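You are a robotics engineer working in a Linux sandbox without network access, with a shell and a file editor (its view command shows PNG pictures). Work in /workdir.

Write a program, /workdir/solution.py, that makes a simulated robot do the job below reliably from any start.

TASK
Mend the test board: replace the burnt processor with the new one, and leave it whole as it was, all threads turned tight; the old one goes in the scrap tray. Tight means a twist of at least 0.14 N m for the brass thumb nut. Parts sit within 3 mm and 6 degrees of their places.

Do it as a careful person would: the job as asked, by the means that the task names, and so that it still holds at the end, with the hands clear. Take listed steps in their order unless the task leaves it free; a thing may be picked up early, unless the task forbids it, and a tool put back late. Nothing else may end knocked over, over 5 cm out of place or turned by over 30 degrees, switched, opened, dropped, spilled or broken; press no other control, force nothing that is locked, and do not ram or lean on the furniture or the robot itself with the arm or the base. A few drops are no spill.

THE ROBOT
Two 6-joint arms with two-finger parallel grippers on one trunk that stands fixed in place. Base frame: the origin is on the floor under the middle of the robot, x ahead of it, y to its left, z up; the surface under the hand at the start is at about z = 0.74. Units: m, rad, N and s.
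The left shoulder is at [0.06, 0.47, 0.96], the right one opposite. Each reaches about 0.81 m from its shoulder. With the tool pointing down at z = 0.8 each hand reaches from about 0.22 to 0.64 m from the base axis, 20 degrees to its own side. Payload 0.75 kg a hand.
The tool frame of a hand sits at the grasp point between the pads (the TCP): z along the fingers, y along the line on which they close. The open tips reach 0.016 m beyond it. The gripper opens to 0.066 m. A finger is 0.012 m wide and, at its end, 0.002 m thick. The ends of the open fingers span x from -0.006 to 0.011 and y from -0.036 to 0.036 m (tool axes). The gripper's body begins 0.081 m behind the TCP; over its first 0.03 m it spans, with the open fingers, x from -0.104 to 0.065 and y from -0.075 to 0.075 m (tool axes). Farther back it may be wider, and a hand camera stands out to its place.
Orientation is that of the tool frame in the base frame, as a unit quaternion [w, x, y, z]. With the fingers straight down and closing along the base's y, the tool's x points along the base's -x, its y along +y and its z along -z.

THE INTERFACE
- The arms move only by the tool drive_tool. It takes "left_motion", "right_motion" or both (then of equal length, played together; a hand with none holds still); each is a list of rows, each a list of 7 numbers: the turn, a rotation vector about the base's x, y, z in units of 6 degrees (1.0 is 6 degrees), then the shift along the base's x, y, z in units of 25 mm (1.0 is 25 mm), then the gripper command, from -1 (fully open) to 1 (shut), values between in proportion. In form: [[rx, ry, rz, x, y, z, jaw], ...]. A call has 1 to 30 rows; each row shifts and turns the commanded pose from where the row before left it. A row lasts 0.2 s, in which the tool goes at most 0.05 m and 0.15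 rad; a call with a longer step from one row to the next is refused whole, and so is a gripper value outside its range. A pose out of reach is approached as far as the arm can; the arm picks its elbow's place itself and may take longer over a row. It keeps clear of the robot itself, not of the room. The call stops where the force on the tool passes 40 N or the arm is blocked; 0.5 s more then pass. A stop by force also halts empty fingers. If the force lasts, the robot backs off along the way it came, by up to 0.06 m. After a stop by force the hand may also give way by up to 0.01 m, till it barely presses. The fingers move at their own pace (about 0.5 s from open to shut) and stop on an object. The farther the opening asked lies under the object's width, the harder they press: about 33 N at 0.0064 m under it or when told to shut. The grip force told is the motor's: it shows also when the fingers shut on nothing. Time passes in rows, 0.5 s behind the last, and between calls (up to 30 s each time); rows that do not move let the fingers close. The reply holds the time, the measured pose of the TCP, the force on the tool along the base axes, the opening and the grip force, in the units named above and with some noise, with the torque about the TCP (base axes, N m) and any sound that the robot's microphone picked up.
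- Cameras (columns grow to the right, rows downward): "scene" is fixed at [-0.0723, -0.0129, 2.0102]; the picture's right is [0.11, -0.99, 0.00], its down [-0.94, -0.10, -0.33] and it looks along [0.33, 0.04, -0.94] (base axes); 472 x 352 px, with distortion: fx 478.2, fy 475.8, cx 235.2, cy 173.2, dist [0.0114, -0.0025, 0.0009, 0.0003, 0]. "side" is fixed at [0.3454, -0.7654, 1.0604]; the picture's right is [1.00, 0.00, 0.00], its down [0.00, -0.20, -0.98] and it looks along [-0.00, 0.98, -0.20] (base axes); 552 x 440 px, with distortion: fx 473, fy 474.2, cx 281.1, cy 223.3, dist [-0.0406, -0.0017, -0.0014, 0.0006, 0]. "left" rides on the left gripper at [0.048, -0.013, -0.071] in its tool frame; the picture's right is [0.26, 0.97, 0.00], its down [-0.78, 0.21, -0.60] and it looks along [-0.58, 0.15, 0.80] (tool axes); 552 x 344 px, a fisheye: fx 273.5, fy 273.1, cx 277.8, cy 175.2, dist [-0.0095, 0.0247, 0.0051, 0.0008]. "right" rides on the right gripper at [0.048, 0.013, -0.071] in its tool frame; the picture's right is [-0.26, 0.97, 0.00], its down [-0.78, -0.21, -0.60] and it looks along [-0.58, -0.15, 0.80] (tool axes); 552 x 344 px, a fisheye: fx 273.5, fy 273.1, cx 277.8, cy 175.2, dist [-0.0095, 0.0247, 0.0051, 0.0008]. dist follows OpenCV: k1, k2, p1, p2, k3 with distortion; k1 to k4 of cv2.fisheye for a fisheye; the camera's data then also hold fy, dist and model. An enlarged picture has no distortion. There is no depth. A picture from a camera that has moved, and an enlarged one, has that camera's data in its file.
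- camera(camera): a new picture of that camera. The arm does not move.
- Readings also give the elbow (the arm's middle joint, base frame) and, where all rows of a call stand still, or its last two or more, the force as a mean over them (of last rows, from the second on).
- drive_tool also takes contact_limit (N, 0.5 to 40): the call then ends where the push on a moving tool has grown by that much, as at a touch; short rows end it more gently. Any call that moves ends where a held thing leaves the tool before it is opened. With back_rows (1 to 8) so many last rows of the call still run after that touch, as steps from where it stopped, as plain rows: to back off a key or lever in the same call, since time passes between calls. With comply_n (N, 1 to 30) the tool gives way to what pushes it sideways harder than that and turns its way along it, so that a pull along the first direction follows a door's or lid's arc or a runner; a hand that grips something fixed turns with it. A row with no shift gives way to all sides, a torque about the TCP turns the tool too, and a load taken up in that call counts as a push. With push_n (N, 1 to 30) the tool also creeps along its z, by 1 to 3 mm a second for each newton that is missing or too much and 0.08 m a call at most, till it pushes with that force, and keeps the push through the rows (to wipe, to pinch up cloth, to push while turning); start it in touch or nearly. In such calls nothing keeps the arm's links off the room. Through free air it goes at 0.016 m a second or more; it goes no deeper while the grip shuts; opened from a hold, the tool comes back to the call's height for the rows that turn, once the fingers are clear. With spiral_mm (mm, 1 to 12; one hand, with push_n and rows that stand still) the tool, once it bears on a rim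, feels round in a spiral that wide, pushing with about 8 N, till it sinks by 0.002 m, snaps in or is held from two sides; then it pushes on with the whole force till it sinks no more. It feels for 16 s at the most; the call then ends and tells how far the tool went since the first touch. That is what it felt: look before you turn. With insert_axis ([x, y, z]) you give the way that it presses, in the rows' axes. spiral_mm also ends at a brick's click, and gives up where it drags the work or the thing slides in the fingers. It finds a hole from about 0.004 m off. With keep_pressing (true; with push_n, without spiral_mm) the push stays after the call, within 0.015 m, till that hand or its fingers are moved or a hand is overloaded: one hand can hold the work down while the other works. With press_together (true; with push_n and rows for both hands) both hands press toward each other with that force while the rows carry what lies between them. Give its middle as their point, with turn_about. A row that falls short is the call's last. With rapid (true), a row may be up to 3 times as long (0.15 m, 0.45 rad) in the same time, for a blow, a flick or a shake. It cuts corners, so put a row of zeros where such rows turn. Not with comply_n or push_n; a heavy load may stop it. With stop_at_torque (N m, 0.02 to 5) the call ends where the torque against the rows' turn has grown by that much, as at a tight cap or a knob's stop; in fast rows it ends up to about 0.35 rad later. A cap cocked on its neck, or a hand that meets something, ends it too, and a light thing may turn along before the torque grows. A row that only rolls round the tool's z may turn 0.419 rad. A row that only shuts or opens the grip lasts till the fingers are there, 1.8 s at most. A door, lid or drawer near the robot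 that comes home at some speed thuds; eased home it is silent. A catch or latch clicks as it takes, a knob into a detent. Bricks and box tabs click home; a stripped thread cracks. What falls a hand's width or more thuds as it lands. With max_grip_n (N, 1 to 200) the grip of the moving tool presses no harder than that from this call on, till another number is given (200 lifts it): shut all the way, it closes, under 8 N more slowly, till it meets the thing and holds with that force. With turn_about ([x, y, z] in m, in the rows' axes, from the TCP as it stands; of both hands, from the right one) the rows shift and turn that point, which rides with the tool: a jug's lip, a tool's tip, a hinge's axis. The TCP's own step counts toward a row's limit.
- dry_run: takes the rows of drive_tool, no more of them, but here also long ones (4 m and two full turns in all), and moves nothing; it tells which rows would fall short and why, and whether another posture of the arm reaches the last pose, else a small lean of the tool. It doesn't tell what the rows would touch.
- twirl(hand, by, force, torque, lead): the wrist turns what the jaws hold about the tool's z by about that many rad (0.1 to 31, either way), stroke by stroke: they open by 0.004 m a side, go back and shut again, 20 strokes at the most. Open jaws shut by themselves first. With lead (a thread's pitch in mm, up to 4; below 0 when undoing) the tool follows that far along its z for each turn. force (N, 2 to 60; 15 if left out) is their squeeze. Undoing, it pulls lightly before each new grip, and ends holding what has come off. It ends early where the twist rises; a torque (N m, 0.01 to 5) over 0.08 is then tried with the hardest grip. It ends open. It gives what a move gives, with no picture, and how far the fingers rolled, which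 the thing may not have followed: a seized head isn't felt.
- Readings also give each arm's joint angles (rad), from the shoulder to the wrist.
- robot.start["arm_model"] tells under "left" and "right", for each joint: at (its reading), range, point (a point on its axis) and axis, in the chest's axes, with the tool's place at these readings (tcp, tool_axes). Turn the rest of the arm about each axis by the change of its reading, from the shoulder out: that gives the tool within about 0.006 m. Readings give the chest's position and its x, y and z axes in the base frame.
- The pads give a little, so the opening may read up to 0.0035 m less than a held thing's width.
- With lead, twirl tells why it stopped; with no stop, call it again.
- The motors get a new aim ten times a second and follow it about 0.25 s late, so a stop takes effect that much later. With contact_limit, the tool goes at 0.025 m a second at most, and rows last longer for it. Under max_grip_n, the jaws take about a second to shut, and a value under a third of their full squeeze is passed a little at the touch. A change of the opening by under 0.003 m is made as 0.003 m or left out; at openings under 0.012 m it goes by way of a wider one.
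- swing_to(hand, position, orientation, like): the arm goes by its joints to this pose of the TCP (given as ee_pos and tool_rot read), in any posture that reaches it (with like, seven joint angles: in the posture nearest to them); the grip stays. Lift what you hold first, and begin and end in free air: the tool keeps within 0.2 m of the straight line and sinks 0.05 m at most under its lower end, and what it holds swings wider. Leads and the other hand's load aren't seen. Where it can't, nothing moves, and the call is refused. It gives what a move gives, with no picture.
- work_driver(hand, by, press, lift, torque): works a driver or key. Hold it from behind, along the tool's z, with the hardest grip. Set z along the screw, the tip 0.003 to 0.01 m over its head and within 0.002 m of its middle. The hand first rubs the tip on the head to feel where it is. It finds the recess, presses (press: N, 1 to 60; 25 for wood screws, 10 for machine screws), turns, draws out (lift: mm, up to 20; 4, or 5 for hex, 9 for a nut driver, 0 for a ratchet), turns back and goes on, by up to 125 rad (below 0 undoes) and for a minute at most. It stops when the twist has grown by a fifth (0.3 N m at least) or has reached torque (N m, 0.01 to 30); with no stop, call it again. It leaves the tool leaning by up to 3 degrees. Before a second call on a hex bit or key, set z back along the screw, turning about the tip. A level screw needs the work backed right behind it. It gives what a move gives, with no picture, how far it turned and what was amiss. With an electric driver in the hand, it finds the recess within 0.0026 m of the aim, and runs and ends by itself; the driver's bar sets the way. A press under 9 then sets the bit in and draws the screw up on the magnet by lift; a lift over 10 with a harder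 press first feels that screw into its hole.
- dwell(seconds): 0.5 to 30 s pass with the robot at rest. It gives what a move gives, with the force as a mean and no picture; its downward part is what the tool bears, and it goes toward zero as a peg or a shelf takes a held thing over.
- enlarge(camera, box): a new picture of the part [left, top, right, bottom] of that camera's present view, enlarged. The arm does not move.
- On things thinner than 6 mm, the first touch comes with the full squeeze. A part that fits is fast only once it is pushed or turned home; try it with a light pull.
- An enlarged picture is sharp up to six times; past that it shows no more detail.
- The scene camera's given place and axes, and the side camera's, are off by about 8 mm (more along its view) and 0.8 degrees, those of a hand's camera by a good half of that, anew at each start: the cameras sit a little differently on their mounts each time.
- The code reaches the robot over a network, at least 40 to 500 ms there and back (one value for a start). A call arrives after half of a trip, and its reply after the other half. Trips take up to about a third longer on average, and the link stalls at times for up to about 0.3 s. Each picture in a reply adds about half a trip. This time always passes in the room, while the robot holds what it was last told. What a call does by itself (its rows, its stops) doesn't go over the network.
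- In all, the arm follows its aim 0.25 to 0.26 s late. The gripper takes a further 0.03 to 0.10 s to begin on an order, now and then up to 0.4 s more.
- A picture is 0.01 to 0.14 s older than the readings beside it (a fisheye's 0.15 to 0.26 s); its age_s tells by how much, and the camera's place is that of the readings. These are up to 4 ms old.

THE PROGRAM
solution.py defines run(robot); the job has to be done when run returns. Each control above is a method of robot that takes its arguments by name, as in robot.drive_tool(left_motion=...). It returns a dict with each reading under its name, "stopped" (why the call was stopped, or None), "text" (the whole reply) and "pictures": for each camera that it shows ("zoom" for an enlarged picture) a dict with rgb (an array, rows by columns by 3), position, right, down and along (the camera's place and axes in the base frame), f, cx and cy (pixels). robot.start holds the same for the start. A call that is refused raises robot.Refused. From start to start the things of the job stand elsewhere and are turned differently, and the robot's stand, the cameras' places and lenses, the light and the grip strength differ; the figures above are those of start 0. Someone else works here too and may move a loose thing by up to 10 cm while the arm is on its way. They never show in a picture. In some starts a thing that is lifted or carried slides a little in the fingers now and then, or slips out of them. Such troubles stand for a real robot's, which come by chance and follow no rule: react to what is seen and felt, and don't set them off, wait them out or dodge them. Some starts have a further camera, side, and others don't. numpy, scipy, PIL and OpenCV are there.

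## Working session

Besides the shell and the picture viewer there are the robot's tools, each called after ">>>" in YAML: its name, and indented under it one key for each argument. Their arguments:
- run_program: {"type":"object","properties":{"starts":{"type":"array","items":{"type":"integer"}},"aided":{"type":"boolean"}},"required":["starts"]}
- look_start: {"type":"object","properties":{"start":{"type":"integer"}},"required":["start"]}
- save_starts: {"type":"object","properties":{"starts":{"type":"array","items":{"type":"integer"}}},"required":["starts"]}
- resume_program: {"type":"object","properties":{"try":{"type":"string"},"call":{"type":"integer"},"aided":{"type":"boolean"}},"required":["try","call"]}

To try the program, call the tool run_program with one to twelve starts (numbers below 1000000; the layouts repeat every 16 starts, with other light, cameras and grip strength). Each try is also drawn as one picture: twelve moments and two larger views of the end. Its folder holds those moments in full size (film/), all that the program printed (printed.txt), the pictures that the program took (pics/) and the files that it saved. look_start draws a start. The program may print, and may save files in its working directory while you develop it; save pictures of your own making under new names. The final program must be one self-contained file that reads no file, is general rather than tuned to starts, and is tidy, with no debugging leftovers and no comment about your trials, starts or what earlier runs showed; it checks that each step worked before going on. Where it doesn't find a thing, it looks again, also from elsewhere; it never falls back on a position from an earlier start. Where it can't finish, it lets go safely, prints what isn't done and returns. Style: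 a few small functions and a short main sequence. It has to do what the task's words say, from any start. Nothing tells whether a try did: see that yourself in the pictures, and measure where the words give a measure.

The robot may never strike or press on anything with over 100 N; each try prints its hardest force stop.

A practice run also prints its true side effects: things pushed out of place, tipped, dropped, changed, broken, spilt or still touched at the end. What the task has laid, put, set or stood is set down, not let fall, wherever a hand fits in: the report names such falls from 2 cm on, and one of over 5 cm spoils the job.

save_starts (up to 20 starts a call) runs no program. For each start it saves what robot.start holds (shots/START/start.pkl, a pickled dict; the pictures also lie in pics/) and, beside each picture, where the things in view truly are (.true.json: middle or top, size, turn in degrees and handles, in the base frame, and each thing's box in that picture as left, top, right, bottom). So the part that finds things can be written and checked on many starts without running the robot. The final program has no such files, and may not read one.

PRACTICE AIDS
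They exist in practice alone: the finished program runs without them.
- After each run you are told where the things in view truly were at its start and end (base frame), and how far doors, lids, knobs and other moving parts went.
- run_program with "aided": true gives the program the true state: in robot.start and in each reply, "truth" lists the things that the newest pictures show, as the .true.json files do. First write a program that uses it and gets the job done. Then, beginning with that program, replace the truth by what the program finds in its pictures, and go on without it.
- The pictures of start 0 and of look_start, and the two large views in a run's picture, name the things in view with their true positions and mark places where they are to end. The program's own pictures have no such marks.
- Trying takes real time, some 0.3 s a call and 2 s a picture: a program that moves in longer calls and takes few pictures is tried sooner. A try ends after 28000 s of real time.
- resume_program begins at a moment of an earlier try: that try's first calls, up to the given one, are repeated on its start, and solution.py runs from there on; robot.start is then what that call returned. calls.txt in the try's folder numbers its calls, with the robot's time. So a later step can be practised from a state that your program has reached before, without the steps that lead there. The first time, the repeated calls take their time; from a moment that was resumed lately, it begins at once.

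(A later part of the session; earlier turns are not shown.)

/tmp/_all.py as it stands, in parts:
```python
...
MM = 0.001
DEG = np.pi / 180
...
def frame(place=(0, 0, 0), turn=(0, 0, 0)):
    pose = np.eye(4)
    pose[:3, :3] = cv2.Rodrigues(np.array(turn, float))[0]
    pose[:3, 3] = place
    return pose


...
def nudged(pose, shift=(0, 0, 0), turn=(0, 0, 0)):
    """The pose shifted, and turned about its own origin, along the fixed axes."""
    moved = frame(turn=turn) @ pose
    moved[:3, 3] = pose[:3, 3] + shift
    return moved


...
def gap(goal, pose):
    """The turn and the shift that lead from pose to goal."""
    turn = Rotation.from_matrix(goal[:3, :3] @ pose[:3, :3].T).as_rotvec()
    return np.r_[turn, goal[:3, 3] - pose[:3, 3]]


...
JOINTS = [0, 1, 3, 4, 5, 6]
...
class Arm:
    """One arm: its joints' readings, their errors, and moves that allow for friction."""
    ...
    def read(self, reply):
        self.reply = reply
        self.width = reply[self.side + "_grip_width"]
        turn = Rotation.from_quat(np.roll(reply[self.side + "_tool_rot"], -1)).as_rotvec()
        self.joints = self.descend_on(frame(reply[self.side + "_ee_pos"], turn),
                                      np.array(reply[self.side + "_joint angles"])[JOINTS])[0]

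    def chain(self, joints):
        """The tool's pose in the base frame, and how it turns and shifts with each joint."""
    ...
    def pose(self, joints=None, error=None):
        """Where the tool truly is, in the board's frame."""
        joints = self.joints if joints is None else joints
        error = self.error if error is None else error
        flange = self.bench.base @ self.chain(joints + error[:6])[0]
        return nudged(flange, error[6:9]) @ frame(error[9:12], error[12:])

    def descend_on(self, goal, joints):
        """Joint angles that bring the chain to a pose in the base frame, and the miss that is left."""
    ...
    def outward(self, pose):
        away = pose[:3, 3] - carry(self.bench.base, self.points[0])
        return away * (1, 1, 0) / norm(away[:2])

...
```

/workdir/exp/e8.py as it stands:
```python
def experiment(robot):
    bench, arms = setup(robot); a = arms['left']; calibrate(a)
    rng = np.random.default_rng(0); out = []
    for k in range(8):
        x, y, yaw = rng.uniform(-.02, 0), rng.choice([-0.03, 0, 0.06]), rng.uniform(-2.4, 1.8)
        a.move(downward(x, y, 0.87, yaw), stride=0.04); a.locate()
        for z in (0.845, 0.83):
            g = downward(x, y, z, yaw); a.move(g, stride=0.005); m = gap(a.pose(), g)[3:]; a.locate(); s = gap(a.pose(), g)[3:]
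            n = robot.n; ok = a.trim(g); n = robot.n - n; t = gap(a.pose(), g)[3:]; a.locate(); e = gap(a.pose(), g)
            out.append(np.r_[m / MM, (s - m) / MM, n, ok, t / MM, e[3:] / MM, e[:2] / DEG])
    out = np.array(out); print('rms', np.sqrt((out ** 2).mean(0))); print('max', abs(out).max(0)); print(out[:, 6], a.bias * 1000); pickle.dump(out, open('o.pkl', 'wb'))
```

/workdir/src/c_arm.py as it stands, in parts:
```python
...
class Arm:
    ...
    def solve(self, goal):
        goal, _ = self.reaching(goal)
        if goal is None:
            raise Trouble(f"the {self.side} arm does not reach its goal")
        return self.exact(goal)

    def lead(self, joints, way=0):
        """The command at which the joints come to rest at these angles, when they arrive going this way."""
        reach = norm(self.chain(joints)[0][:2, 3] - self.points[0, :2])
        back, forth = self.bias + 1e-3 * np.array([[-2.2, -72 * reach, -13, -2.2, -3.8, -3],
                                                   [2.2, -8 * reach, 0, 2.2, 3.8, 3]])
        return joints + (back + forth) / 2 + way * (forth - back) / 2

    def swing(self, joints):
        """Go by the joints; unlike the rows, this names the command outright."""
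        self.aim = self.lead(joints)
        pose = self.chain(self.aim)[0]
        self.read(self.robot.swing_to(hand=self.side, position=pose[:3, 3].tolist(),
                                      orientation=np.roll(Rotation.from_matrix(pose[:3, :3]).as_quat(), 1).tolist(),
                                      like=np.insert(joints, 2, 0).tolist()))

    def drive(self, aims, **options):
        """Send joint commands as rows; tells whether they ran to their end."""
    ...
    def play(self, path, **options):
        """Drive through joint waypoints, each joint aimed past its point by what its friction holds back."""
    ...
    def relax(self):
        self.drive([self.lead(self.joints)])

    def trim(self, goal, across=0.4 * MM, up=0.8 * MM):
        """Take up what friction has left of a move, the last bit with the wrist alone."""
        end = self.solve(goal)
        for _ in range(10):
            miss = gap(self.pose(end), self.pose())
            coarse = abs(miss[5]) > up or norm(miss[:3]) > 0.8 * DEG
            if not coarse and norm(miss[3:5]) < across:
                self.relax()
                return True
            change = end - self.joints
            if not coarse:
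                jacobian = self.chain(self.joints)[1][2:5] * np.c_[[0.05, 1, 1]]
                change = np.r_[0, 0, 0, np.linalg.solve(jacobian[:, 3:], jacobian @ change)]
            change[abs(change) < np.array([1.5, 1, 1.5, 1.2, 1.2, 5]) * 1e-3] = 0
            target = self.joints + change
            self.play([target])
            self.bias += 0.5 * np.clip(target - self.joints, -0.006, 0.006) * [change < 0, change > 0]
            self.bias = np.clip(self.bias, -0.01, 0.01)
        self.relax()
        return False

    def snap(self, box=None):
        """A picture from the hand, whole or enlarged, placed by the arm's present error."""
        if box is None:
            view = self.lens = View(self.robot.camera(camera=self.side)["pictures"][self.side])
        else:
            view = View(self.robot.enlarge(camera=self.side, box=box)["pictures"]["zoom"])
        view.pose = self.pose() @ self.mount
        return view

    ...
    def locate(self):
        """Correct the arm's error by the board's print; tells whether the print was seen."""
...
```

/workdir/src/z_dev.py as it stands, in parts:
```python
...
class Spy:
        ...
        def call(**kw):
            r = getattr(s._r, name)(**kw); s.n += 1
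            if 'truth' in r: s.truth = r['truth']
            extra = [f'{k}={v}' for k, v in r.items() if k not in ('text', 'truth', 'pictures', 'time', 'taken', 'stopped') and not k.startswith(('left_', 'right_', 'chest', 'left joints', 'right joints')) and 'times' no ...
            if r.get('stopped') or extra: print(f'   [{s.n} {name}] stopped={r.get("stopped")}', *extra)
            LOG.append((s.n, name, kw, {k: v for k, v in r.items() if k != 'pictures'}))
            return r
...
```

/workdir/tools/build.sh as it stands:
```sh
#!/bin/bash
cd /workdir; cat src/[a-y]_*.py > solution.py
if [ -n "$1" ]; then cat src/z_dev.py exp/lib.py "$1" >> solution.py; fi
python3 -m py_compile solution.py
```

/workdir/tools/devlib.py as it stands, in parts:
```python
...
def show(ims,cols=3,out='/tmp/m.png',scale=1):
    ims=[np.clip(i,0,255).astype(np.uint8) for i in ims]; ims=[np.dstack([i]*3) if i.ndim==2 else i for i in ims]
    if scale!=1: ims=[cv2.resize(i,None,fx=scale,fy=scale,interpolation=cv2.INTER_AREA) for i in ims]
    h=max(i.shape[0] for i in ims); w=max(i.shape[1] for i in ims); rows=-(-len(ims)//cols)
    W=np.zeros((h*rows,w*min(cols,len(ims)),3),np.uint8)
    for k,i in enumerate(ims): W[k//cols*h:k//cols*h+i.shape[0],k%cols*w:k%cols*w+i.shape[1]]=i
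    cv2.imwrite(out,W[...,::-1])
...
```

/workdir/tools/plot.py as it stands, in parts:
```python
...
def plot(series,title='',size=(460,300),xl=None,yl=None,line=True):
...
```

View /tmp/m.png

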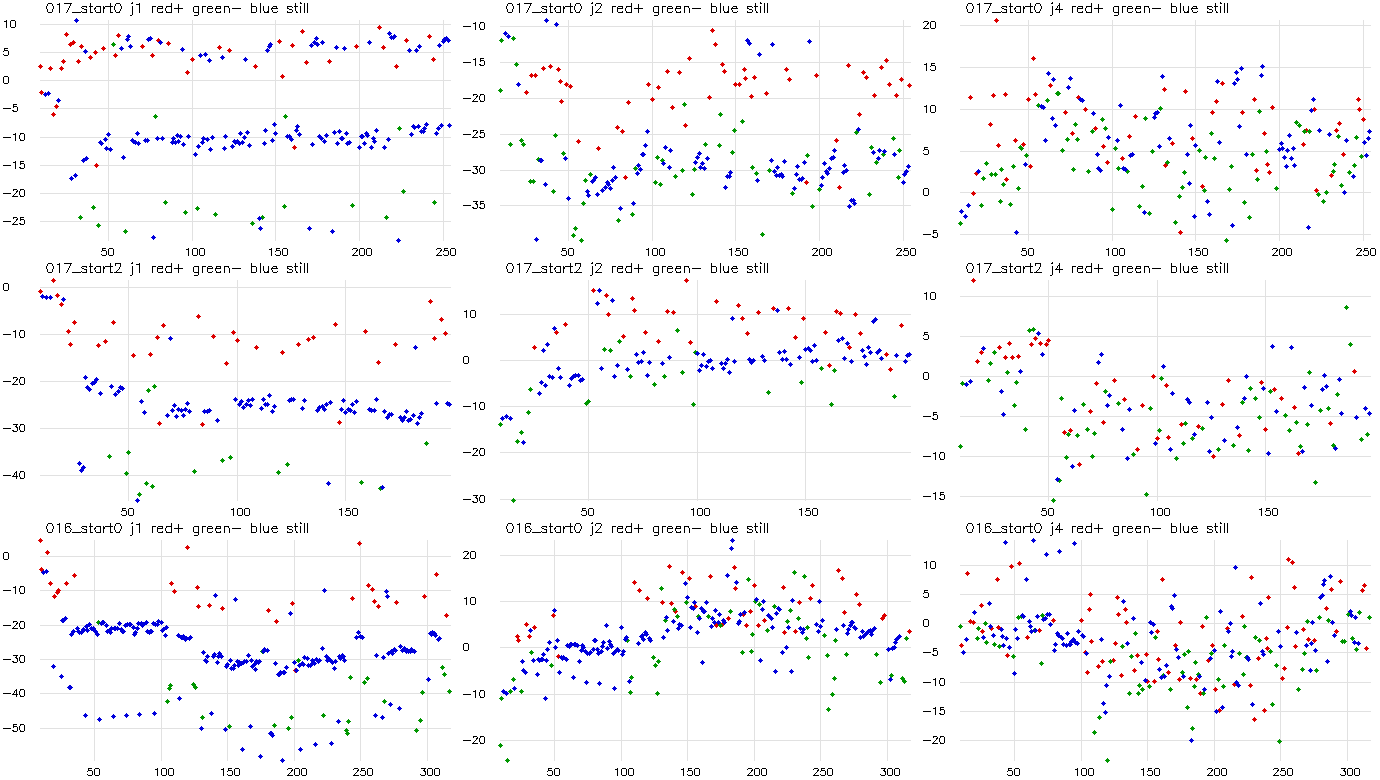

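```bash
cd /workdir && cat > /tmp/t1.py <<'EOF'
exec(open('/workdir/tools/devlib.py').read()); exec(open('/workdir/tools/plot.py').read())
import sys
for run,sn in (('017_start0',0),('017_start2',2),('016_start0',0),('014_start0',0)):
  st=pickle.load(open(f'/workdir/shots/{sn}/start.pkl','rb'))
  class R: start=st
  class B0: base=np.eye(4)
  L=pickle.load(open(f'/workdir/runs/{run}/log.pkl','rb'))
  for dec in (9,3,2):
    a=Arm(R,'left',B0); O=[]
    for n,name,kw,r in L:
        if name=='swing_to' and kw['hand']=='left': q=kw['orientation']; cmd=frame(kw['position'],Rotation.from_quat([*q[1:],q[0]]).as_rotvec()); a.read(r); last=a.joints
        if name=='drive_tool' and 'left_motion' in kw:
            for row in np.array(kw['left_motion']).round(dec): cmd=nudged(cmd,row[3:6]*.025,row[:3]*6*DEG)
            a.read(r); qc=a.descend_on(cmd,a.joints)[0]; O.append([n,*((qc-a.joints)*1000),*((a.joints-last)*1000)]); last=a.joints
    O=np.array(O); O=O[O[:,0]>30]
    print(run,dec,' | '.join('%5.1f+-%.1f %5.1f+-%.1f'%tuple(v for m in (O[:,7+j]>2.5,O[:,7+j]<-2.5) for v in (O[m,1+j].mean(),O[m,1+j].std())) for j in range(5)))
EOF
python3 /tmp/t1.py 2>/dev/null
```

```text
017_start0 9  -0.2+-2.0  -4.7+-1.5 |   4.0+-5.0 -19.2+-8.6 | -19.2+-4.6 -30.2+-4.5 |   1.9+-2.1  -0.2+-3.0 |   7.6+-4.4   3.7+-4.0
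017_start0 3  -0.5+-2.1  -5.1+-1.6 |   5.0+-5.0 -18.3+-8.6 | -18.8+-4.6 -29.8+-4.5 |   2.0+-2.2  -0.2+-3.1 |   6.0+-4.5   2.1+-4.0
017_start0 2   2.7+-3.4  -2.4+-3.9 |   4.3+-8.2 -19.4+-11.3 |  -0.4+-10.3 -12.4+-9.8 |  -3.6+-4.5  -5.4+-5.5 | -13.0+-9.3 -15.6+-10.0
017_start2 9   0.4+-2.8  -5.2+-1.4 | -12.7+-6.3 -36.7+-6.5 |   8.3+-4.4  -3.2+-4.9 |   2.7+-2.9   0.1+-1.7 |  -2.9+-4.6  -5.3+-4.9
017_start2 3  -0.4+-2.7  -5.8+-1.2 | -13.2+-6.2 -37.3+-6.4 |   8.5+-4.2  -3.0+-4.9 |   2.4+-2.7  -0.5+-2.0 |  -1.8+-3.9  -4.3+-4.5
017_start2 2   7.5+-1.8   1.2+-2.1 | -43.2+-8.6 -68.2+-7.7 |  67.1+-7.3  56.4+-5.6 |   6.0+-5.4   3.7+-4.2 | -31.3+-5.8 -33.7+-6.1
016_start0 9   1.7+-2.3  -1.1+-4.1 | -11.7+-7.2 -40.9+-8.0 |   9.3+-4.7   1.7+-7.2 |   0.5+-3.0   0.1+-3.0 |  -2.4+-6.5  -6.6+-5.8
016_start0 3   0.9+-2.3  -2.0+-4.3 | -12.1+-7.4 -41.4+-8.2 |   9.8+-4.8   2.5+-7.4 |   0.6+-2.9   0.1+-2.9 |  -2.7+-6.6  -6.8+-5.8
016_start0 2   4.7+-4.6  -0.0+-7.9 |  -6.2+-8.7 -36.2+-10.5 |  20.7+-10.2  16.1+-10.5 |  -1.9+-10.3  -1.1+-10.5 | -15.5+-14.5 -19.9+-15.4
014_start0 9   0.3+-0.3   3.3+-0.6 |  -6.5+-5.4 -27.4+-7.0 |  -7.5+-3.4 -11.3+-4.0 |   0.7+-3.0   0.3+-2.0 |   1.9+-4.1  -0.1+-3.4
014_start0 3   0.3+-0.3   3.3+-0.6 |  -6.9+-5.4 -27.6+-7.0 |  -7.0+-3.4 -10.7+-4.0 |   0.4+-3.0  -0.1+-2.0 |   1.6+-4.2  -0.4+-3.4
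014_start0 2  -1.3+-1.1   1.7+-1.1 |  -6.4+-5.9 -27.6+-7.1 |  -8.1+-2.8 -12.4+-4.7 |  -0.5+-3.6  -0.2+-2.5 |   4.6+-4.5   2.3+-4.5
```

```bash
cd /workdir && cat > /tmp/t1.py <<'EOF'
exec(open('/workdir/tools/devlib.py').read()); exec(open('/workdir/tools/plot.py').read())
ims=[]; S=[[] for j in range(6)]
for run,sn in (('013_start0',0),('017_start0',0),('017_start2',2)):
    st=pickle.load(open(f'/workdir/shots/{sn}/start.pkl','rb'))
    class R: start=st
    class B0: base=np.eye(4)
    L=pickle.load(open(f'/workdir/runs/{run}/log.pkl','rb'))
    a=Arm(R,'left',B0); O=[]
    for n,name,kw,r in L:
        if name=='swing_to' and kw['hand']=='left': q=kw['orientation']; cmd=frame(kw['position'],Rotation.from_quat([*q[1:],q[0]]).as_rotvec()); a.read(r); last=a.joints
        if name=='drive_tool' and 'left_motion' in kw:
            for row in np.array(kw['left_motion']): cmd=nudged(cmd,row[3:6]*.025,row[:3]*6*DEG)
            a.read(r); qc=a.descend_on(cmd,a.joints)[0]; tau=a.chain(a.joints)[1].T@np.r_[r['left_torque'],r['left_force']]
            O.append([n,*((qc-a.joints)*1000),*tau])
    O=np.array(O)
    for j in range(6): S[j].append((O[:,1+j],O[:,7+j]))
    if run=='017_start0': O0=O
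ims=[plot(S[j],f'j{j} tau vs lag: e4 red, 017_0 green, 017_2 blue',(460,280),line=False) for j in range(6)]
show(ims,3)
EOF
python3 /tmp/t1.py
```

```text
(no output)
```

View /tmp/m.png

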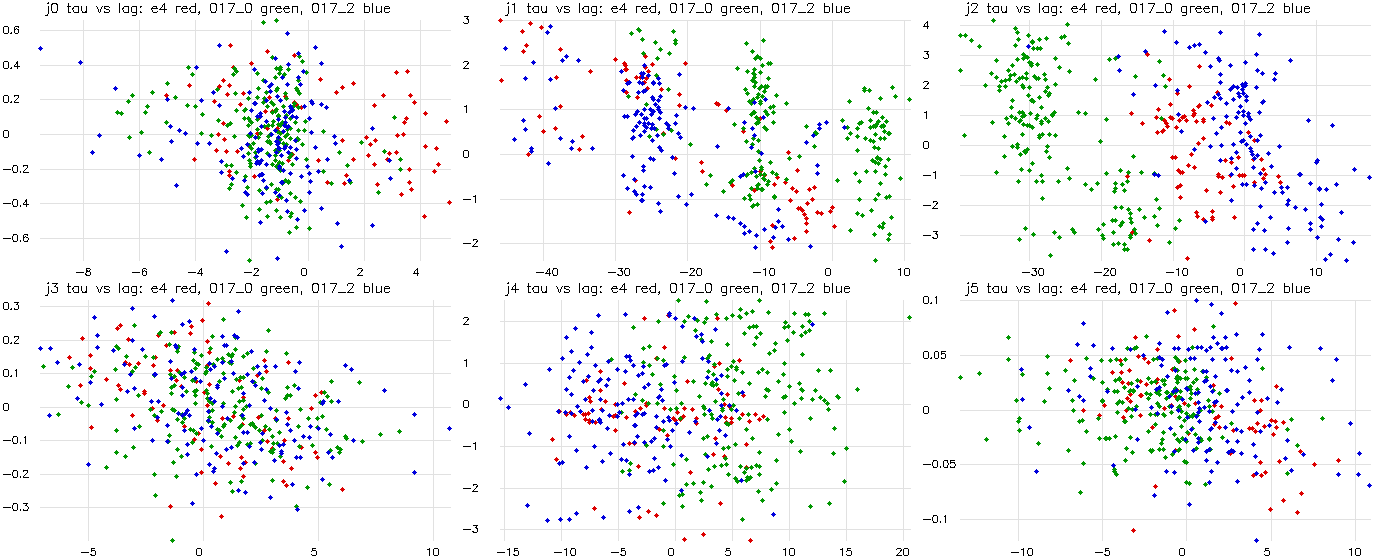

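```bash
cd /workdir && cat > /tmp/t1.py <<'EOF'
exec(open('/workdir/tools/devlib.py').read()); exec(open('/workdir/tools/plot.py').read())
ims=[]
for run,sn in (('013_start0',0),('017_start0',0),('017_start2',2)):
    st=pickle.load(open(f'/workdir/shots/{sn}/start.pkl','rb'))
    class R: start=st
    class B0: base=np.eye(4)
    L=pickle.load(open(f'/workdir/runs/{run}/log.pkl','rb'))
    a=Arm(R,'left',B0); O=[]
    for n,name,kw,r in L:
        if name=='swing_to' and kw['hand']=='left': q=kw['orientation']; cmd=frame(kw['position'],Rotation.from_quat([*q[1:],q[0]]).as_rotvec()); a.read(r); last=a.joints
        if name=='drive_tool' and 'left_motion' in kw:
            for row in np.array(kw['left_motion']): cmd=nudged(cmd,row[3:6]*.025,row[:3]*6*DEG)
            a.read(r); qc=a.descend_on(cmd,a.joints)[0]; u=a.outward(a.pose()); t=np.cross((0,0,1),u); F=np.array(r['left_force']); T=np.array(r['left_torque'])
            O.append([n,*((qc-a.joints)*1000),F@u,F@t,F[2],T@u,T@t,T[2],*np.sign(a.joints-last)*(abs(a.joints-last)>.002)]); last=a.joints
    O=np.array(O); O=O[:41] if run[:3]=='013' else O[O[:,0]>50]
    print(run)
    for k,nm in enumerate(['Fr','Ft','Fz','Tr','Tt','Tz']):
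        for A in (np.c_[O[:,1:7],np.ones(len(O))],np.c_[O[:,1:7],np.ones(len(O)),O[:,13:]]):
            c=np.linalg.lstsq(A,O[:,7+k],rcond=None)[0]; sc=100 if k>2 else 1; print(' ',nm,c*sc,'res %.2f of %.2f'%((A@c-O[:,7+k]).std()*sc,O[:,7+k].std()*sc))
EOF
python3 /tmp/t1.py
```

```text
013_start0
  Fr [ 0.07 -0.33  0.23 -0.19  0.45  0.02 -1.81] res 1.23 of 2.03
  Fr [ 0.1  -0.26  0.18 -0.16  0.35  0.03 -1.27  0.59 -0.86 -0.61  0.65 -0.4   0.26] res 1.16 of 2.03
  Ft [ 0.15 -0.05  0.07 -0.05  0.09 -0.1  -0.3 ] res 0.47 of 0.65
  Ft [ 0.16 -0.06  0.1  -0.01  0.1  -0.12 -0.34  0.14  0.18 -0.11  0.1  -0.1  -0.42] res 0.42 of 0.65
  Fz [-0.03  0.27  0.1  -0.1   0.04 -0.04  3.53] res 0.61 of 3.28
  Fz [ 0.04  0.29  0.09 -0.13 -0.01 -0.03  3.6   0.65 -0.22 -0.22 -0.02 -0.47  0.12] res 0.54 of 3.28
  Tr [ 1.6   0.23 -0.45  0.37 -0.05  0.41 -0.33] res 3.79 of 7.30
  Tr [ 1.26  0.18 -0.39  0.31 -0.21  0.36 -0.79 -0.95 -1.58  4.05  0.68 -0.17  1.27] res 3.28 of 7.30
  Tt [-3.53  0.56 -2.51 -2.3  -0.85  0.62 -5.73] res 9.58 of 24.74
  Tt [-2.71  0.6  -2.52 -2.68 -0.99  0.68 -6.27  6.48  0.08 -1.82 -2.73 -4.6   0.31] res 9.19 of 24.74
  Tz [-0.46 -0.   -0.07 -0.62 -0.27 -0.12 -0.42] res 3.09 of 5.44
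  Tz [-0.09 -0.01 -0.16 -0.69 -0.16 -0.18 -0.99  1.8   0.39 -2.04 -1.51  1.58 -1.31] res 2.69 of 5.44
017_start0
  Fr [-0.08 -0.38  0.82 -0.14  0.7  -0.13 14.84] res 3.78 of 6.97
  Fr [-0.3  -0.36  0.68 -0.01  0.65  0.02 11.28  0.69 -0.67  1.25 -0.26 -1.95  0.95] res 3.24 of 6.97
  Ft [ 0.07  0.   -0.01  0.02 -0.   -0.01 -0.08] res 0.48 of 0.49
  Ft [ 0.05  0.01 -0.    0.01 -0.   -0.02  0.08  0.14 -0.09 -0.06  0.09 -0.03  0.12] res 0.48 of 0.49
  Fz [-0.01  0.24  0.13 -0.01 -0.04  0.04  4.28] res 0.79 of 2.50
  Fz [ 0.02  0.23  0.11  0.   -0.03  0.04  3.82 -0.25  0.2   0.03  0.12 -0.34 -0.02] res 0.74 of 2.50
  Tr [-0.2  -0.1  -0.08  0.99  0.21  0.5  -4.71] res 5.69 of 6.42
  Tr [ 0.23 -0.1  -0.15  0.66  0.16  0.15 -6.41 -2.35  0.56  0.25  5.19  0.51  1.35] res 4.95 of 6.42
  Tt [ 0.27  0.21  0.82 -0.64 -1.6   0.32 35.53] res 21.94 of 24.69
  Tt [ -0.1    0.3    0.46  -0.01  -1.44   0.59  23.84  -2.42  -1.55   0.94   0.67 -14.33   7.94] res 18.77 of 24.69
  Tz [ 0.22  0.05 -0.01 -0.59 -0.11 -0.39  0.85] res 2.72 of 3.18
  Tz [ 0.14  0.09  0.02 -0.53 -0.12 -0.27  2.26  0.93 -1.42 -0.01 -1.94  0.33 -1.72] res 2.42 of 3.18
017_start2
  Fr [ 0.25 -0.29  1.02 -0.1   0.84 -0.3  -4.23] res 3.43 of 6.30
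  Fr [ 0.15 -0.34  0.64  0.08  0.65 -0.13 -6.14 -0.08 -0.37  1.46 -0.15 -2.36  0.1 ] res 2.77 of 6.30
  Ft [ 0.05 -0.    0.    0.03  0.01  0.01 -0.02] res 0.51 of 0.53
  Ft [ 0.05  0.    0.02  0.03  0.01  0.01  0.19 -0.3  -0.06 -0.14  0.05 -0.    0.16] res 0.50 of 0.53
  Fz [ 0.03  0.25  0.19 -0.01  0.03 -0.04  4.82] res 0.71 of 2.40
  Fz [ 0.05  0.24  0.16  0.01  0.02 -0.02  4.56 -0.43  0.18  0.01 -0.05 -0.3  -0.01] res 0.67 of 2.40
  Tr [-0.19  0.02  0.1   1.36 -0.07  0.68 -4.36] res 6.33 of 7.75
  Tr [ 0.04  0.05  0.    1.01 -0.08  0.45 -2.42  2.22 -1.38  1.8   4.74  0.57 -1.13] res 5.27 of 7.75
  Tt [ 1.36  0.65  2.2  -0.44  0.33 -1.41 13.37] res 16.30 of 20.32
  Tt [  1.13   0.12   0.5    0.51  -0.3   -0.49  -2.5   -2.9    5.24   1.94  -1.06 -15.37  -0.18] res 12.10 of 20.32
  Tz [ 0.04  0.01 -0.03 -0.78 -0.02 -0.51  2.45] res 3.38 of 4.20
  Tz [-0.   -0.01  0.02 -0.66 -0.01 -0.45  1.83 -0.02  0.56  0.05 -2.01  0.79 -0.55] res 3.07 of 4.20
```

```bash
cd /workdir && cat > /tmp/t1.py <<'EOF'
exec(open('/workdir/tools/devlib.py').read()); exec(open('/workdir/tools/plot.py').read())
ims=[]
for run,sn in (('013_start0',0),('017_start0',0),('017_start2',2),('016_start0',0)):
    st=pickle.load(open(f'/workdir/shots/{sn}/start.pkl','rb'))
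    class R: start=st
    class B0: base=np.eye(4)
    L=pickle.load(open(f'/workdir/runs/{run}/log.pkl','rb'))
    a=Arm(R,'left',B0); O=[]
    for n,name,kw,r in L[:110]:
        if name=='swing_to' and kw['hand']=='left': q=kw['orientation']; cmd=frame(kw['position'],Rotation.from_quat([*q[1:],q[0]]).as_rotvec()); a.read(r); last=a.joints
        if name=='drive_tool' and 'left_motion' in kw:
            for row in np.array(kw['left_motion']): cmd=nudged(cmd,row[3:6]*.025,row[:3]*6*DEG)
            a.read(r); qc=a.descend_on(cmd,a.joints)[0]; u=a.outward(a.pose()); F=np.array(r['left_force']); l=(qc-a.joints)*1000
            O.append([n,F@u-(-.35*l[1]+.85*l[2]+.7*l[4]),F[2]-(.25*l[1]+.13*l[2]),len(kw['left_motion'])])
            if n<32 and run[:3]=='017': print(run,n,len(kw['left_motion']),l.round(0),'Fr %.1f Fz %.1f'%(F@u,F[2]),np.array(O[-1][1:3]).round(1),r['time'])
    O=np.array(O); ims.append(plot([(O[:,0],O[:,k]) for k in (1,2,3)],run+' Fr resid, Fz resid, rows',(680,280)))
show(ims,2)
EOF
python3 /tmp/t1.py
```

```text
017_start0 9 9 [  3.   2. -19.  -1.  -4.   6.] Fr -7.9 Fz 1.3 [11.6  3.1] 8.2
017_start0 10 1 [  1.  -2. -12.   5.  -2.  -4.] Fr -8.1 Fz -0.1 [2.9 2. ] 9.5
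017_start0 12 1 [  1.  -3. -11.   5.  -3.  -4.] Fr -6.1 Fz 0.3 [4.4 2.4] 10.8
017_start0 14 1 [  1.  -2. -11.   3.  -2.  -2.] Fr -6.5 Fz -0.5 [3.5 1.6] 12.3
017_start0 15 6 [ -1.   2. -26.   5.  11.  -3.] Fr -9.9 Fz -0.7 [5.3 2.2] 14.2
017_start0 17 21 [ -4.  -6. -12.   3.  -0.  -5.] Fr -3.6 Fz 0.5 [4.2 3.5] 19.8
017_start0 19 30 [ -2.  -5. -15.   0.   2.   7.] Fr -9.3 Fz 0.5 [0.5 3.6] 27.1
017_start0 20 8 [ -2.  -4. -18.   0.   3.   8.] Fr -9.3 Fz -0.1 [3.  3.1] 29.4
017_start0 22 30 [  2.   2. -26.   2.  -2.  -7.] Fr -8.8 Fz 1.2 [14.9  4. ] 36.6
017_start0 23 11 [  1.   3. -26.   2.   2. -11.] Fr -7.2 Fz 1.8 [15.2  4.4] 39.5
017_start0 25 6 [ -4.   8. -19.   6.   3. -10.] Fr 1.2 Fz 3.2 [17.9  3.7] 42.0
017_start0 27 1 [ -6.   6. -32.   7.   8. -12.] Fr -12.6 Fz 0.8 [10.8  3.3] 43.4
017_start0 28 1 [  1. -17. -17.  -5.   2.  -1.] Fr 11.8 Fz -0.9 [18.5  5.6] 44.2
017_start0 29 1 [ -3.   7. -32.   2.  12.  -6.] Fr -12.4 Fz -0.3 [8.7 2.1] 45.1
017_start0 30 1 [ -1. -17. -17.   0.   2.  -1.] Fr 12.9 Fz -1.5 [19.7  4.9] 46.0
017_start0 31 1 [ -1.  11. -40.  -0.  21.  -5.] Fr -12.1 Fz -0.3 [11.   2.2] 46.9
017_start2 9 6 [  0.  -1. -14.  -1.  -9.   2.] Fr -8.2 Fz 0.4 [9.4 2.4] 8.6
017_start2 10 1 [ -1.  -2. -12.  -1.  -1.  -2.] Fr -4.9 Fz -0.9 [5.7 1.2] 10.2
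017_start2 12 1 [ -1.  -2. -12.  -1.  -1.  -2.] Fr 2.8 Fz 0.5 [13.1  2.6] 12.3
017_start2 14 1 [ -1.  -2. -13.  -1.  -1.  -2.] Fr 2.3 Fz 1.2 [12.8  3.3] 13.9
017_start2 15 5 [ -2.   2. -30.   0.  12.  -6.] Fr -10.7 Fz -0.6 [7.1 2.9] 15.8
017_start2 17 21 [ -3.  -2. -17.  -1.   2.  -1.] Fr -7.6 Fz -0.1 [5.3 2.6] 21.7
017_start2 19 30 [  3.  -4. -16.  -2.   3.   4.] Fr -5.5 Fz -0.1 [4.5 2.8] 29.4
017_start2 20 9 [  1.  -3. -18.  -0.   4.   6.] Fr -10.0 Fz -0.2 [1.6 2.7] 32.0
017_start2 22 30 [  1.  -9. -11.   2.  -1.  -3.] Fr -11.5 Fz -0.8 [-4.9  3. ] 39.6
017_start2 23 10 [  1. -12.  -6.   2.   2.  -6.] Fr -11.4 Fz 0.3 [-11.4   4.2] 42.5
017_start2 25 5 [-3. -7.  3. -1.  3. -1.] Fr 1.9 Fz 3.2 [-5.3  4.7] 45.1
017_start2 27 1 [  0. -37.  -7.  -1.   4.   2.] Fr 4.8 Fz -5.5 [-4.8  4.8] 46.8
017_start2 28 1 [  0. -39.  -5.  -5.  -2.   0.] Fr 3.4 Fz -4.6 [-4.9  5.8] 47.8
017_start2 29 1 [  0. -38.   2.  -1.  -5.  -1.] Fr 7.9 Fz -3.5 [-4.2  5.8] 48.9
017_start2 30 1 [ -0. -19.  -5.   4.   2.  -1.] Fr -9.6 Fz -0.3 [-13.2   5.2] 49.9
017_start2 31 1 [  0. -21.   4.   1.   0.   3.] Fr 7.3 Fz 0.7 [-3.5  5.6] 50.9
```

View /tmp/m.png

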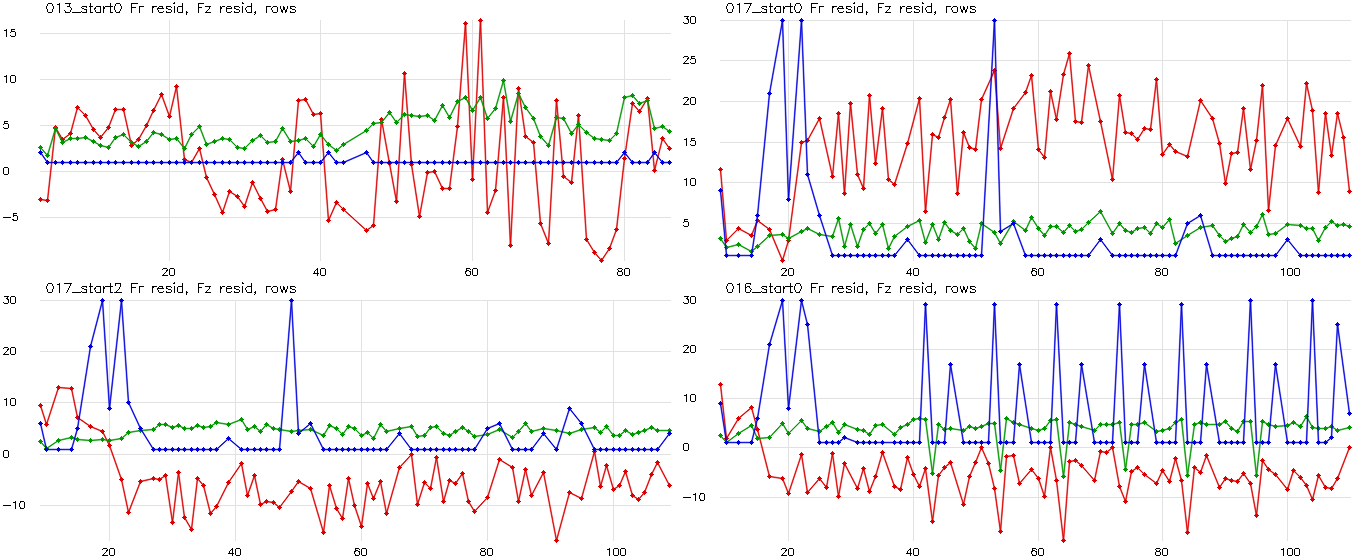

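```bash
cd /workdir
python3 - <<'EOF'
s=open('/workdir/src/c_arm.py').read()
a=s.index("    def trim(self"); b=s.index("    def snap(self")
s=s[:a]+'''    def trim(self, goal, across=0.45 * MM, up=1.0 * MM):
        """Take up what friction has left of a move, the last bit with the wrist alone."""
        end = self.solve(goal)
        for _ in range(4):
            miss = gap(self.pose(end), self.pose())
            if abs(miss[5]) < up and norm(miss[3:5]) < 2 * MM and norm(miss[:3]) < 1.2 * DEG:
                break
            change = end - self.joints
            self.play([end])
            self.bias += 0.6 * np.clip(end - self.joints, -0.008, 0.008) * [change < -0.002, change > 0.002]
        self.relax()
        for _ in range(8):
            miss = gap(self.pose(end), self.pose())
            if norm(miss[3:5]) < across:
                return True
            wrist = self.chain(self.joints)[1][2:5, 3:]
            self.drive([self.aim + np.r_[0, 0, 0, np.linalg.solve(wrist, miss[2:5] * (0.5, 0.9, 0.9))]])
        return False

'''+s[b:]
s=s.replace("""        self.drive([self.lead(self.joints)])
""","""        self.drive([np.r_[self.lead(self.joints)[:3], self.aim[3:]]])
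""")
open('/workdir/src/c_arm.py','w').write(s)
s=open('/workdir/exp/e8.py').read()
s=s.replace("stride=0.04); a.locate()","stride=0.04); t = a.reply['time']; p = a.pose(); a.swing(a.joints); print(round(a.reply['time'] - t, 1), gap(a.pose(), p)[3:] / MM, end=' '); a.locate()")
open('/workdir/exp/e8.py','w').write(s)
EOF
tools/build.sh exp/e8.py
```

```text
(no output)
```

>>> run_program:
  starts: [0,2]
  aided: true

```text
start 0: the program ran to its end; ended at 188 s after 179 calls; force stops 0; side effects: none; picture: runs/018_start0/film.png
truly, at the start (base frame, m): new processor middle [0.267, 0.008, 0.755], turned -86.0 degrees; finned aluminium block middle [0.412, 0.112, 0.78], turned -90.0 degrees; black clamp bar middle [0.412, 0.112, 0.773], turned -90.0 degrees; brass thumb nut middle [0.412, 0.172, 0.788], turned -90.0 degrees; brass thumb nut middle [0.412, 0.052, 0.788], turned -90.0 degrees; rig scrap top [0.437, -0.088, 0.744], turned -90.0 degrees; pink chip rest middle [0.262, 0.317, 0.746], turned -90.0 degrees; pink chip rest middle [0.267, 0.008, 0.746], turned -86.0 degrees; scrap tray middle [0.437, -0.088, 0.751], turned -90.0 degrees; swab tube middle [0.315, 0.507, 0.781], turned -90.0 degrees; black blower middle [0.267, -0.265, 0.745], turned -98.0 degrees; disk caddy middle [0.387, -0.263, 0.745], turned -87.0 degrees; test board leaflet middle [0.689, 0.059, 0.873], turned -72.0 degrees; green swab lid middle [0.315, 0.563, 0.748], turned -90.0 degrees; yellow dusting brush middle [0.315, 0.62, 0.785], turned -90.0 degrees
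truly, at the end (base frame, m): new processor middle [0.267, 0.008, 0.755], turned -86.0 degrees; finned aluminium block middle [0.412, 0.112, 0.78], turned -90.0 degrees; black clamp bar middle [0.412, 0.112, 0.773], turned -90.0 degrees; brass thumb nut middle [0.412, 0.172, 0.788], turned -90.0 degrees; brass thumb nut middle [0.412, 0.052, 0.788], turned -90.0 degrees; rig scrap top [0.437, -0.088, 0.744], turned -90.0 degrees; pink chip rest middle [0.262, 0.317, 0.746], turned -90.0 degrees; pink chip rest middle [0.267, 0.008, 0.746], turned -86.0 degrees; scrap tray middle [0.437, -0.088, 0.751], turned -90.0 degrees; blue main board middle [0.327, -0.41, 0.748], turned -88.0 degrees; test board leaflet middle [0.689, 0.059, 0.873], turned -72.0 degrees; swab tube middle [0.315, 0.507, 0.781], turned -90.0 degrees; pink cooler rest middle [0.497, -0.36, 0.748], turned -90.0 degrees; black blower middle [0.267, -0.265, 0.745], turned -98.0 degrees; disk caddy middle [0.387, -0.263, 0.745], turned -87.0 degrees; copper heat pipe middle [0.497, -0.358, 0.753], turned -90.0 degrees
0.60375
True [-0.    0.06 -0.17 -0.05 -2.03  3.36] [-9.95 -5.06 -0.75  0.06 -0.01  0.  ] [ 0.04 -0.09 -0.  ]
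True [ 0.05  0.1  -0.19 -0.13 -2.34  3.5 ] [-11.19  -4.35  -0.83  -0.36   0.19   0.  ] [-0.15  0.13 -0.  ]
True [ 0.21  0.06 -0.15 -0.21 -2.39  3.57] [-10.19  -3.92  -0.76  -0.25   0.15   0.  ] [-0.04  0.1  -0.  ]
0.9 [-0.01  0.39  0.09] 0.9 [-0.   0.   0.1] 0.9 [ 0.1  -0.2  -0.29] 0.9 [-0.3  -0.31  0.78] 0.9 [ 0.2 -0.2 -0.1] 0.9 [0.41 0.3  0.49] 0.9 [-0.   -0.41  0.73] 0.9 [-0.11  0.09  0.1 ] rms [0.58 0.62 0.61 0.22 0.23 0.24 6.5  0.87 0.33 0.48 0.56 0.38 0.55 0.48 0.2  0.19]
max [ 1.16  1.51  1.6   0.54  0.45  0.52 13.    1.    0.85  1.62  1.21  0.78  1.9   0.97  0.37  0.48]
[10.  1.  8.  1.  9. 13.  3.  6.  1.  4.  1.  9.  1.  3.  9.  5.] [[ 0.    0.13  0.75 -2.6   3.11 -0.33]
 [ 0.    0.91 -4.8   0.44 -3.21 -2.06]]

start 2: the program ran to its end; ended at 228 s after 192 calls; force stops 0; side effects: none; picture: runs/018_start2/film.png
truly, at the start (base frame, m): new processor middle [0.342, 0.041, 0.755], turned -93.0 degrees; finned aluminium block middle [0.462, 0.212, 0.78], turned -90.0 degrees; black clamp bar middle [0.462, 0.212, 0.773], turned -90.0 degrees; brass thumb nut middle [0.462, 0.272, 0.788], turned -90.0 degrees; brass thumb nut middle [0.462, 0.152, 0.788], turned -90.0 degrees; rig scrap top [0.487, 0.012, 0.744], turned -90.0 degrees; pink chip rest middle [0.342, 0.041, 0.746], turned -93.0 degrees; black blower middle [0.317, -0.165, 0.745], turned -98.0 degrees; disk caddy middle [0.437, -0.163, 0.745], turned -87.0 degrees; scrap tray middle [0.487, 0.012, 0.751], turned -90.0 degrees; pink chip rest middle [0.312, 0.417, 0.746], turned -90.0 degrees; swab tube middle [0.365, 0.607, 0.781], turned -90.0 degrees; copper heat pipe middle [0.547, -0.258, 0.753], turned -90.0 degrees; blue main board middle [0.377, -0.31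, 0.748], turned -88.0 degrees; pink cooler rest middle [0.547, -0.26, 0.748], turned -90.0 degrees; test board leaflet middle [0.691, 0.194, 0.873], turned -91.0 degrees
truly, at the end (base frame, m): new processor middle [0.342, 0.041, 0.755], turned -93.0 degrees; finned aluminium block middle [0.462, 0.212, 0.78], turned -90.0 degrees; black clamp bar middle [0.462, 0.212, 0.773], turned -90.0 degrees; brass thumb nut middle [0.462, 0.272, 0.788], turned -90.0 degrees; brass thumb nut middle [0.462, 0.152, 0.788], turned -90.0 degrees; rig scrap top [0.487, 0.012, 0.744], turned -90.0 degrees; pink chip rest middle [0.312, 0.417, 0.746], turned -90.0 degrees; test board leaflet middle [0.691, 0.194, 0.873], turned -91.0 degrees; pink chip rest middle [0.342, 0.041, 0.746], turned -93.0 degrees; scrap tray middle [0.487, 0.012, 0.751], turned -90.0 degrees; swab tube middle [0.365, 0.607, 0.781], turned -90.0 degrees; blue main board middle [0.377, -0.31, 0.748], turned -88.0 degrees; green swab lid middle [0.365, 0.663, 0.748], turned -90.0 degrees; disk caddy middle [0.437, -0.163, 0.745], turned -87.0 degrees; black blower middle [0.317, -0.165, 0.745], turned -98.0 degrees; pink cooler rest middle [0.547, -0.26, 0.748], turned -90.0 degrees
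0.60125
True [ 0.17 -0.12 -0.2  -0.32 -1.34  0.45] [-7.97 -3.86 -0.34  0.05 -0.01  0.  ] [ 0.01 -0.07 -0.  ]
True [ 0.19 -0.02 -0.23 -0.37 -1.24  0.27] [-7.71 -4.03 -0.23  0.23  0.13  0.  ] [ 0.12 -0.13 -0.  ]
True [ 0.09 -0.03 -0.22 -0.38 -1.29  0.3 ] [-8.91 -4.76 -0.42  0.22  0.34  0.  ] [ 0.12 -0.09 -0.  ]
1.1 [ 0.4  -0.3   0.01] 1.0 [ 0.39 -0.1   0.41] 1.0 [ 0.2  -0.2  -0.08] 1.1 [ 0.5  -0.3   0.21] 1.1 [ 0.3  -0.22  0.24] 1.0 [ 0.2 -0.1 -0. ] 1.1 [ 0.4  -0.11  0.43] 1.0 [ 0.3  -0.2  -0.07] rms [0.99 0.69 1.34 0.28 0.31 0.33 6.51 0.9  0.22 0.32 0.84 0.22 0.35 0.82 0.18 0.16]
max [ 2.04  1.21  2.8   0.63  0.78  0.79 10.    1.    0.43  0.68  1.45  0.39  0.75  1.45  0.44  0.34]
[ 5.  9.  6.  5.  9. 10. 10.  5.  3.  5.  9.  5.  5.  4.  3.  4.] [[ 0.   -0.34  3.76 -0.15  3.59  0.85]
 [ 0.    0.99 -2.86  1.02 -5.62  0.18]]
```

```bash
cd /workdir && cat > /tmp/t1.py <<'EOF'
exec(open('/workdir/tools/devlib.py').read()); exec(open('/workdir/tools/plot.py').read())
for run,sn in (('018_start0',0),):
    st=pickle.load(open(f'/workdir/shots/{sn}/start.pkl','rb'))
    class R: start=st
    class B0: base=np.eye(4)
    L=pickle.load(open(f'/workdir/runs/{run}/log.pkl','rb'))
    a=Arm(R,'left',B0); O=[]; k=0
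    for n,name,kw,r in L:
        if name=='swing_to' and kw['hand']=='left': q=kw['orientation']; cmd=frame(kw['position'],Rotation.from_quat([*q[1:],q[0]]).as_rotvec()); a.read(r); last=a.joints; lq=a.descend_on(cmd,a.joints)[0]; raw=np.array(r['left_joint angles'])[JOINTS]
        if name=='drive_tool' and 'left_motion' in kw:
            for row in np.array(kw['left_motion']): cmd=nudged(cmd,row[3:6]*.025,row[:3]*6*DEG)
            a.read(r); qc=a.descend_on(cmd,a.joints)[0]; rw=np.array(r['left_joint angles'])[JOINTS]
            if abs(qc-lq)[:3].max()<1e-4 and n>25 and k<32: k+=1; print(n,'dcmd',((qc-lq)[3:]*1000).round(1),'dq',((a.joints-last)*1000).round(1),'raw',((rw-raw)*1000).round(0),'dp',(a.chain(a.joints)[0]-a.chain(last)[0])[:3,3].round(4)*1000)
            last=a.joints; lq=qc; raw=rw
EOF
python3 /tmp/t1.py
```

```text
33 dcmd [1.4 1.9 0.8] dq [0. 0. 0. 0. 0. 0.] raw [0. 0. 0. 0. 0. 0.] dp [0. 0. 0.]
34 dcmd [1.4 1.9 0.8] dq [0. 0. 0. 0. 0. 0.] raw [0. 0. 0. 0. 0. 0.] dp [0. 0. 0.]
35 dcmd [1.4 1.9 0.8] dq [ 0.2 -0.9  2.1  0.7  3.2  6.2] raw [0. 0. 0. 2. 5. 5.] dp [-1.   0.7 -0.1]
36 dcmd [ 0.5 -3.6 -2. ] dq [ 0.6 -1.2  1.7 -1.2 -3.1  1.1] raw [0. 0. 0. 0. 0. 0.] dp [ 0.1 -0.2  0.1]
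37 dcmd [ 0.1 -2.6 -1.8] dq [-0.   0.3 -1.  -0.   0.6  0. ] raw [ 0.  0.  0.  0. -2.  0.] dp [ 0.1 -0.1  0.1]
50 dcmd [-1.1  2.1 -2.3] dq [-0.1 -0.  -0.6 -0.   0.7 -0.1] raw [ 0.  0. -2.  0.  1.  0.] dp [ 0.1 -0.   0.2]
51 dcmd [-0.7  2.4 -2.4] dq [ 0.6 -1.2  1.9  2.4 -2.1 -9.1] raw [  0.   0.   0.   3.   0. -10.] dp [-0.6 -0.5  0.1]
52 dcmd [-4.4  2.3  3.4] dq [-0.4  2.  -4.  -1.   5.9 -0.1] raw [ 0. -2.  0. -1.  0.  2.] dp [0.2 0.4 0.1]
53 dcmd [-2.4  1.6  2.6] dq [0. 0. 0. 0. 0. 0.] raw [0. 0. 0. 0. 0. 0.] dp [0. 0. 0.]
54 dcmd [-2.4  1.6  2.6] dq [ 0.2 -0.3 -0.6 -6.3  9.7 11.3] raw [ 0.  0.  0. -7. 11. 10.] dp [-0.3  2.   0.4]
55 dcmd [ 2.7 -6.1 -3.6] dq [ 0.7 -0.3  0.1 -2.2 -0.4 -5.8] raw [ 0.  0.  0.  0.  0. -5.] dp [ 0.1 -0.   0.1]
56 dcmd [ 3.  -5.8 -0.1] dq [ 0.  -0.9  1.4  4.5 -9.7 -1.5] raw [ 0.  0.  0.  3. -9. -2.] dp [ 0.4 -1.8  0. ]
68 dcmd [ 1.7 -4.6 -0.9] dq [ 0.6 -0.1 -0.1  0.   0.2  0.5] raw [0. 0. 0. 2. 0. 0.] dp [-0.2 -0.2  0.1]
69 dcmd [ 0.3 -4.6 -0.4] dq [-0.1  0.2 -0.4 -0.   0.2 -0.1] raw [0. 0. 0. 0. 0. 0.] dp [ 0.1  0.  -0. ]
70 dcmd [ 0.7 -4.3 -0.5] dq [  0.1  -0.8   1.   -0.6 -16.3   0.3] raw [  0.   0.   0.   0. -16.   0.] dp [ 2.2 -2.1  0. ]
71 dcmd [ 0.9  9.4 -0.6] dq [-0.4 -1.   1.6  3.8  1.3  0. ] raw [0. 0. 2. 1. 2. 0.] dp [-0.8  0.1  0.1]
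72 dcmd [-1.4  6.5 -0.7] dq [-1.   1.5 -1.3  0.7 11.5 -1.2] raw [ 0.  0.  0.  0. 11.  0.] dp [-1.2  1.7 -0.3]
73 dcmd [ 0.4 -2.8 -1.5] dq [ 0.1 -0.2  0.4  0.  -0.2  0.1] raw [0. 0. 0. 0. 0. 0.] dp [-0.1 -0.   0. ]
74 dcmd [ 0.1 -3.1 -1.3] dq [ 0.5 -0.8  1.  -2.  -1.2 -5.1] raw [ 0.  0.  0.  0.  0. -3.] dp [0.1 0.1 0.1]
75 dcmd [ 0.7 -3.1  1.6] dq [-0.1 -0.3  0.4  1.  -1.9 -0.5] raw [ 0.  0.  0.  0. -2.  0.] dp [ 0.1 -0.3  0. ]
84 dcmd [ 0.5 -5.  -1.6] dq [ 0.3  0.5 -0.9 -0.   0.4 -1.6] raw [ 0.  0.  0.  0. -2. -2.] dp [-0.  -0.2  0. ]
85 dcmd [-0.2 -4.4 -0.4] dq [ 0.  -0.1 -0.1 -2.7 -7.9  1.1] raw [ 0.  0.  0. -1. -7.  0.] dp [ 1.5 -0.8 -0. ]
86 dcmd [ 2.1  3.  -1.3] dq [-0.  0. -0.  0.  0. -0.] raw [0. 0. 2. 0. 0. 0.] dp [ 0. -0. -0.]
87 dcmd [ 2.1  3.  -1.3] dq [ 0.1 -0.2  0.6  2.8  7.7  0.9] raw [ 0.  0. -2.  1.  9.  2.] dp [-1.6  0.8  0. ]
88 dcmd [-0.6 -4.7 -1.2] dq [-0.5  0.6 -1.7  1.7  2.1 -7.5] raw [ 0.  0.  0.  0.  0. -7.] dp [ 0.  -0.1  0.2]
89 dcmd [-0.9 -4.4  2.1] dq [  0.4   0.1   0.9  -1.6 -15.3   1. ] raw [  0.  -2.   2.   2. -16.   0.] dp [ 2.  -1.9 -0.4]
90 dcmd [-0.7  8.1  2.1] dq [-0.8  0.   0.1  3.7  6.2 -2.3] raw [0. 0. 0. 2. 7. 0.] dp [-1.1  0.7 -0. ]
91 dcmd [-1.9  2.3  2.6] dq [ 0.6 -0.3  0.2 -2.8  0.9  8. ] raw [ 0.  0.  0. -2.  2.  5.] dp [-0.   0.3  0.1]
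105 dcmd [ 1.   2.3 -2.2] dq [-0.1  0.1 -0.5 -0.   0.4 -0.1] raw [0. 0. 0. 0. 0. 0.] dp [0.1 0.  0.1]
106 dcmd [ 1.4  2.6 -2.4] dq [ 0.1 -0.6  1.1  0.1 -2.5  0.1] raw [ 0.  0.  0.  0. -2.  0.] dp [ 0.1 -0.2  0. ]
107 dcmd [ 1.   3.5 -2.2] dq [ 0.1  1.  -1.6  1.6  8.7 -6.2] raw [ 0.  0.  0.  2.  7. -7.] dp [-1.2  0.7 -0. ]
108 dcmd [-0.6 -2.5  1.3] dq [ 0.1  0.1 -0.5  0.   0.4  0.1] raw [0. 0. 0. 0. 0. 0.] dp [-0.  -0.1  0.1]
```

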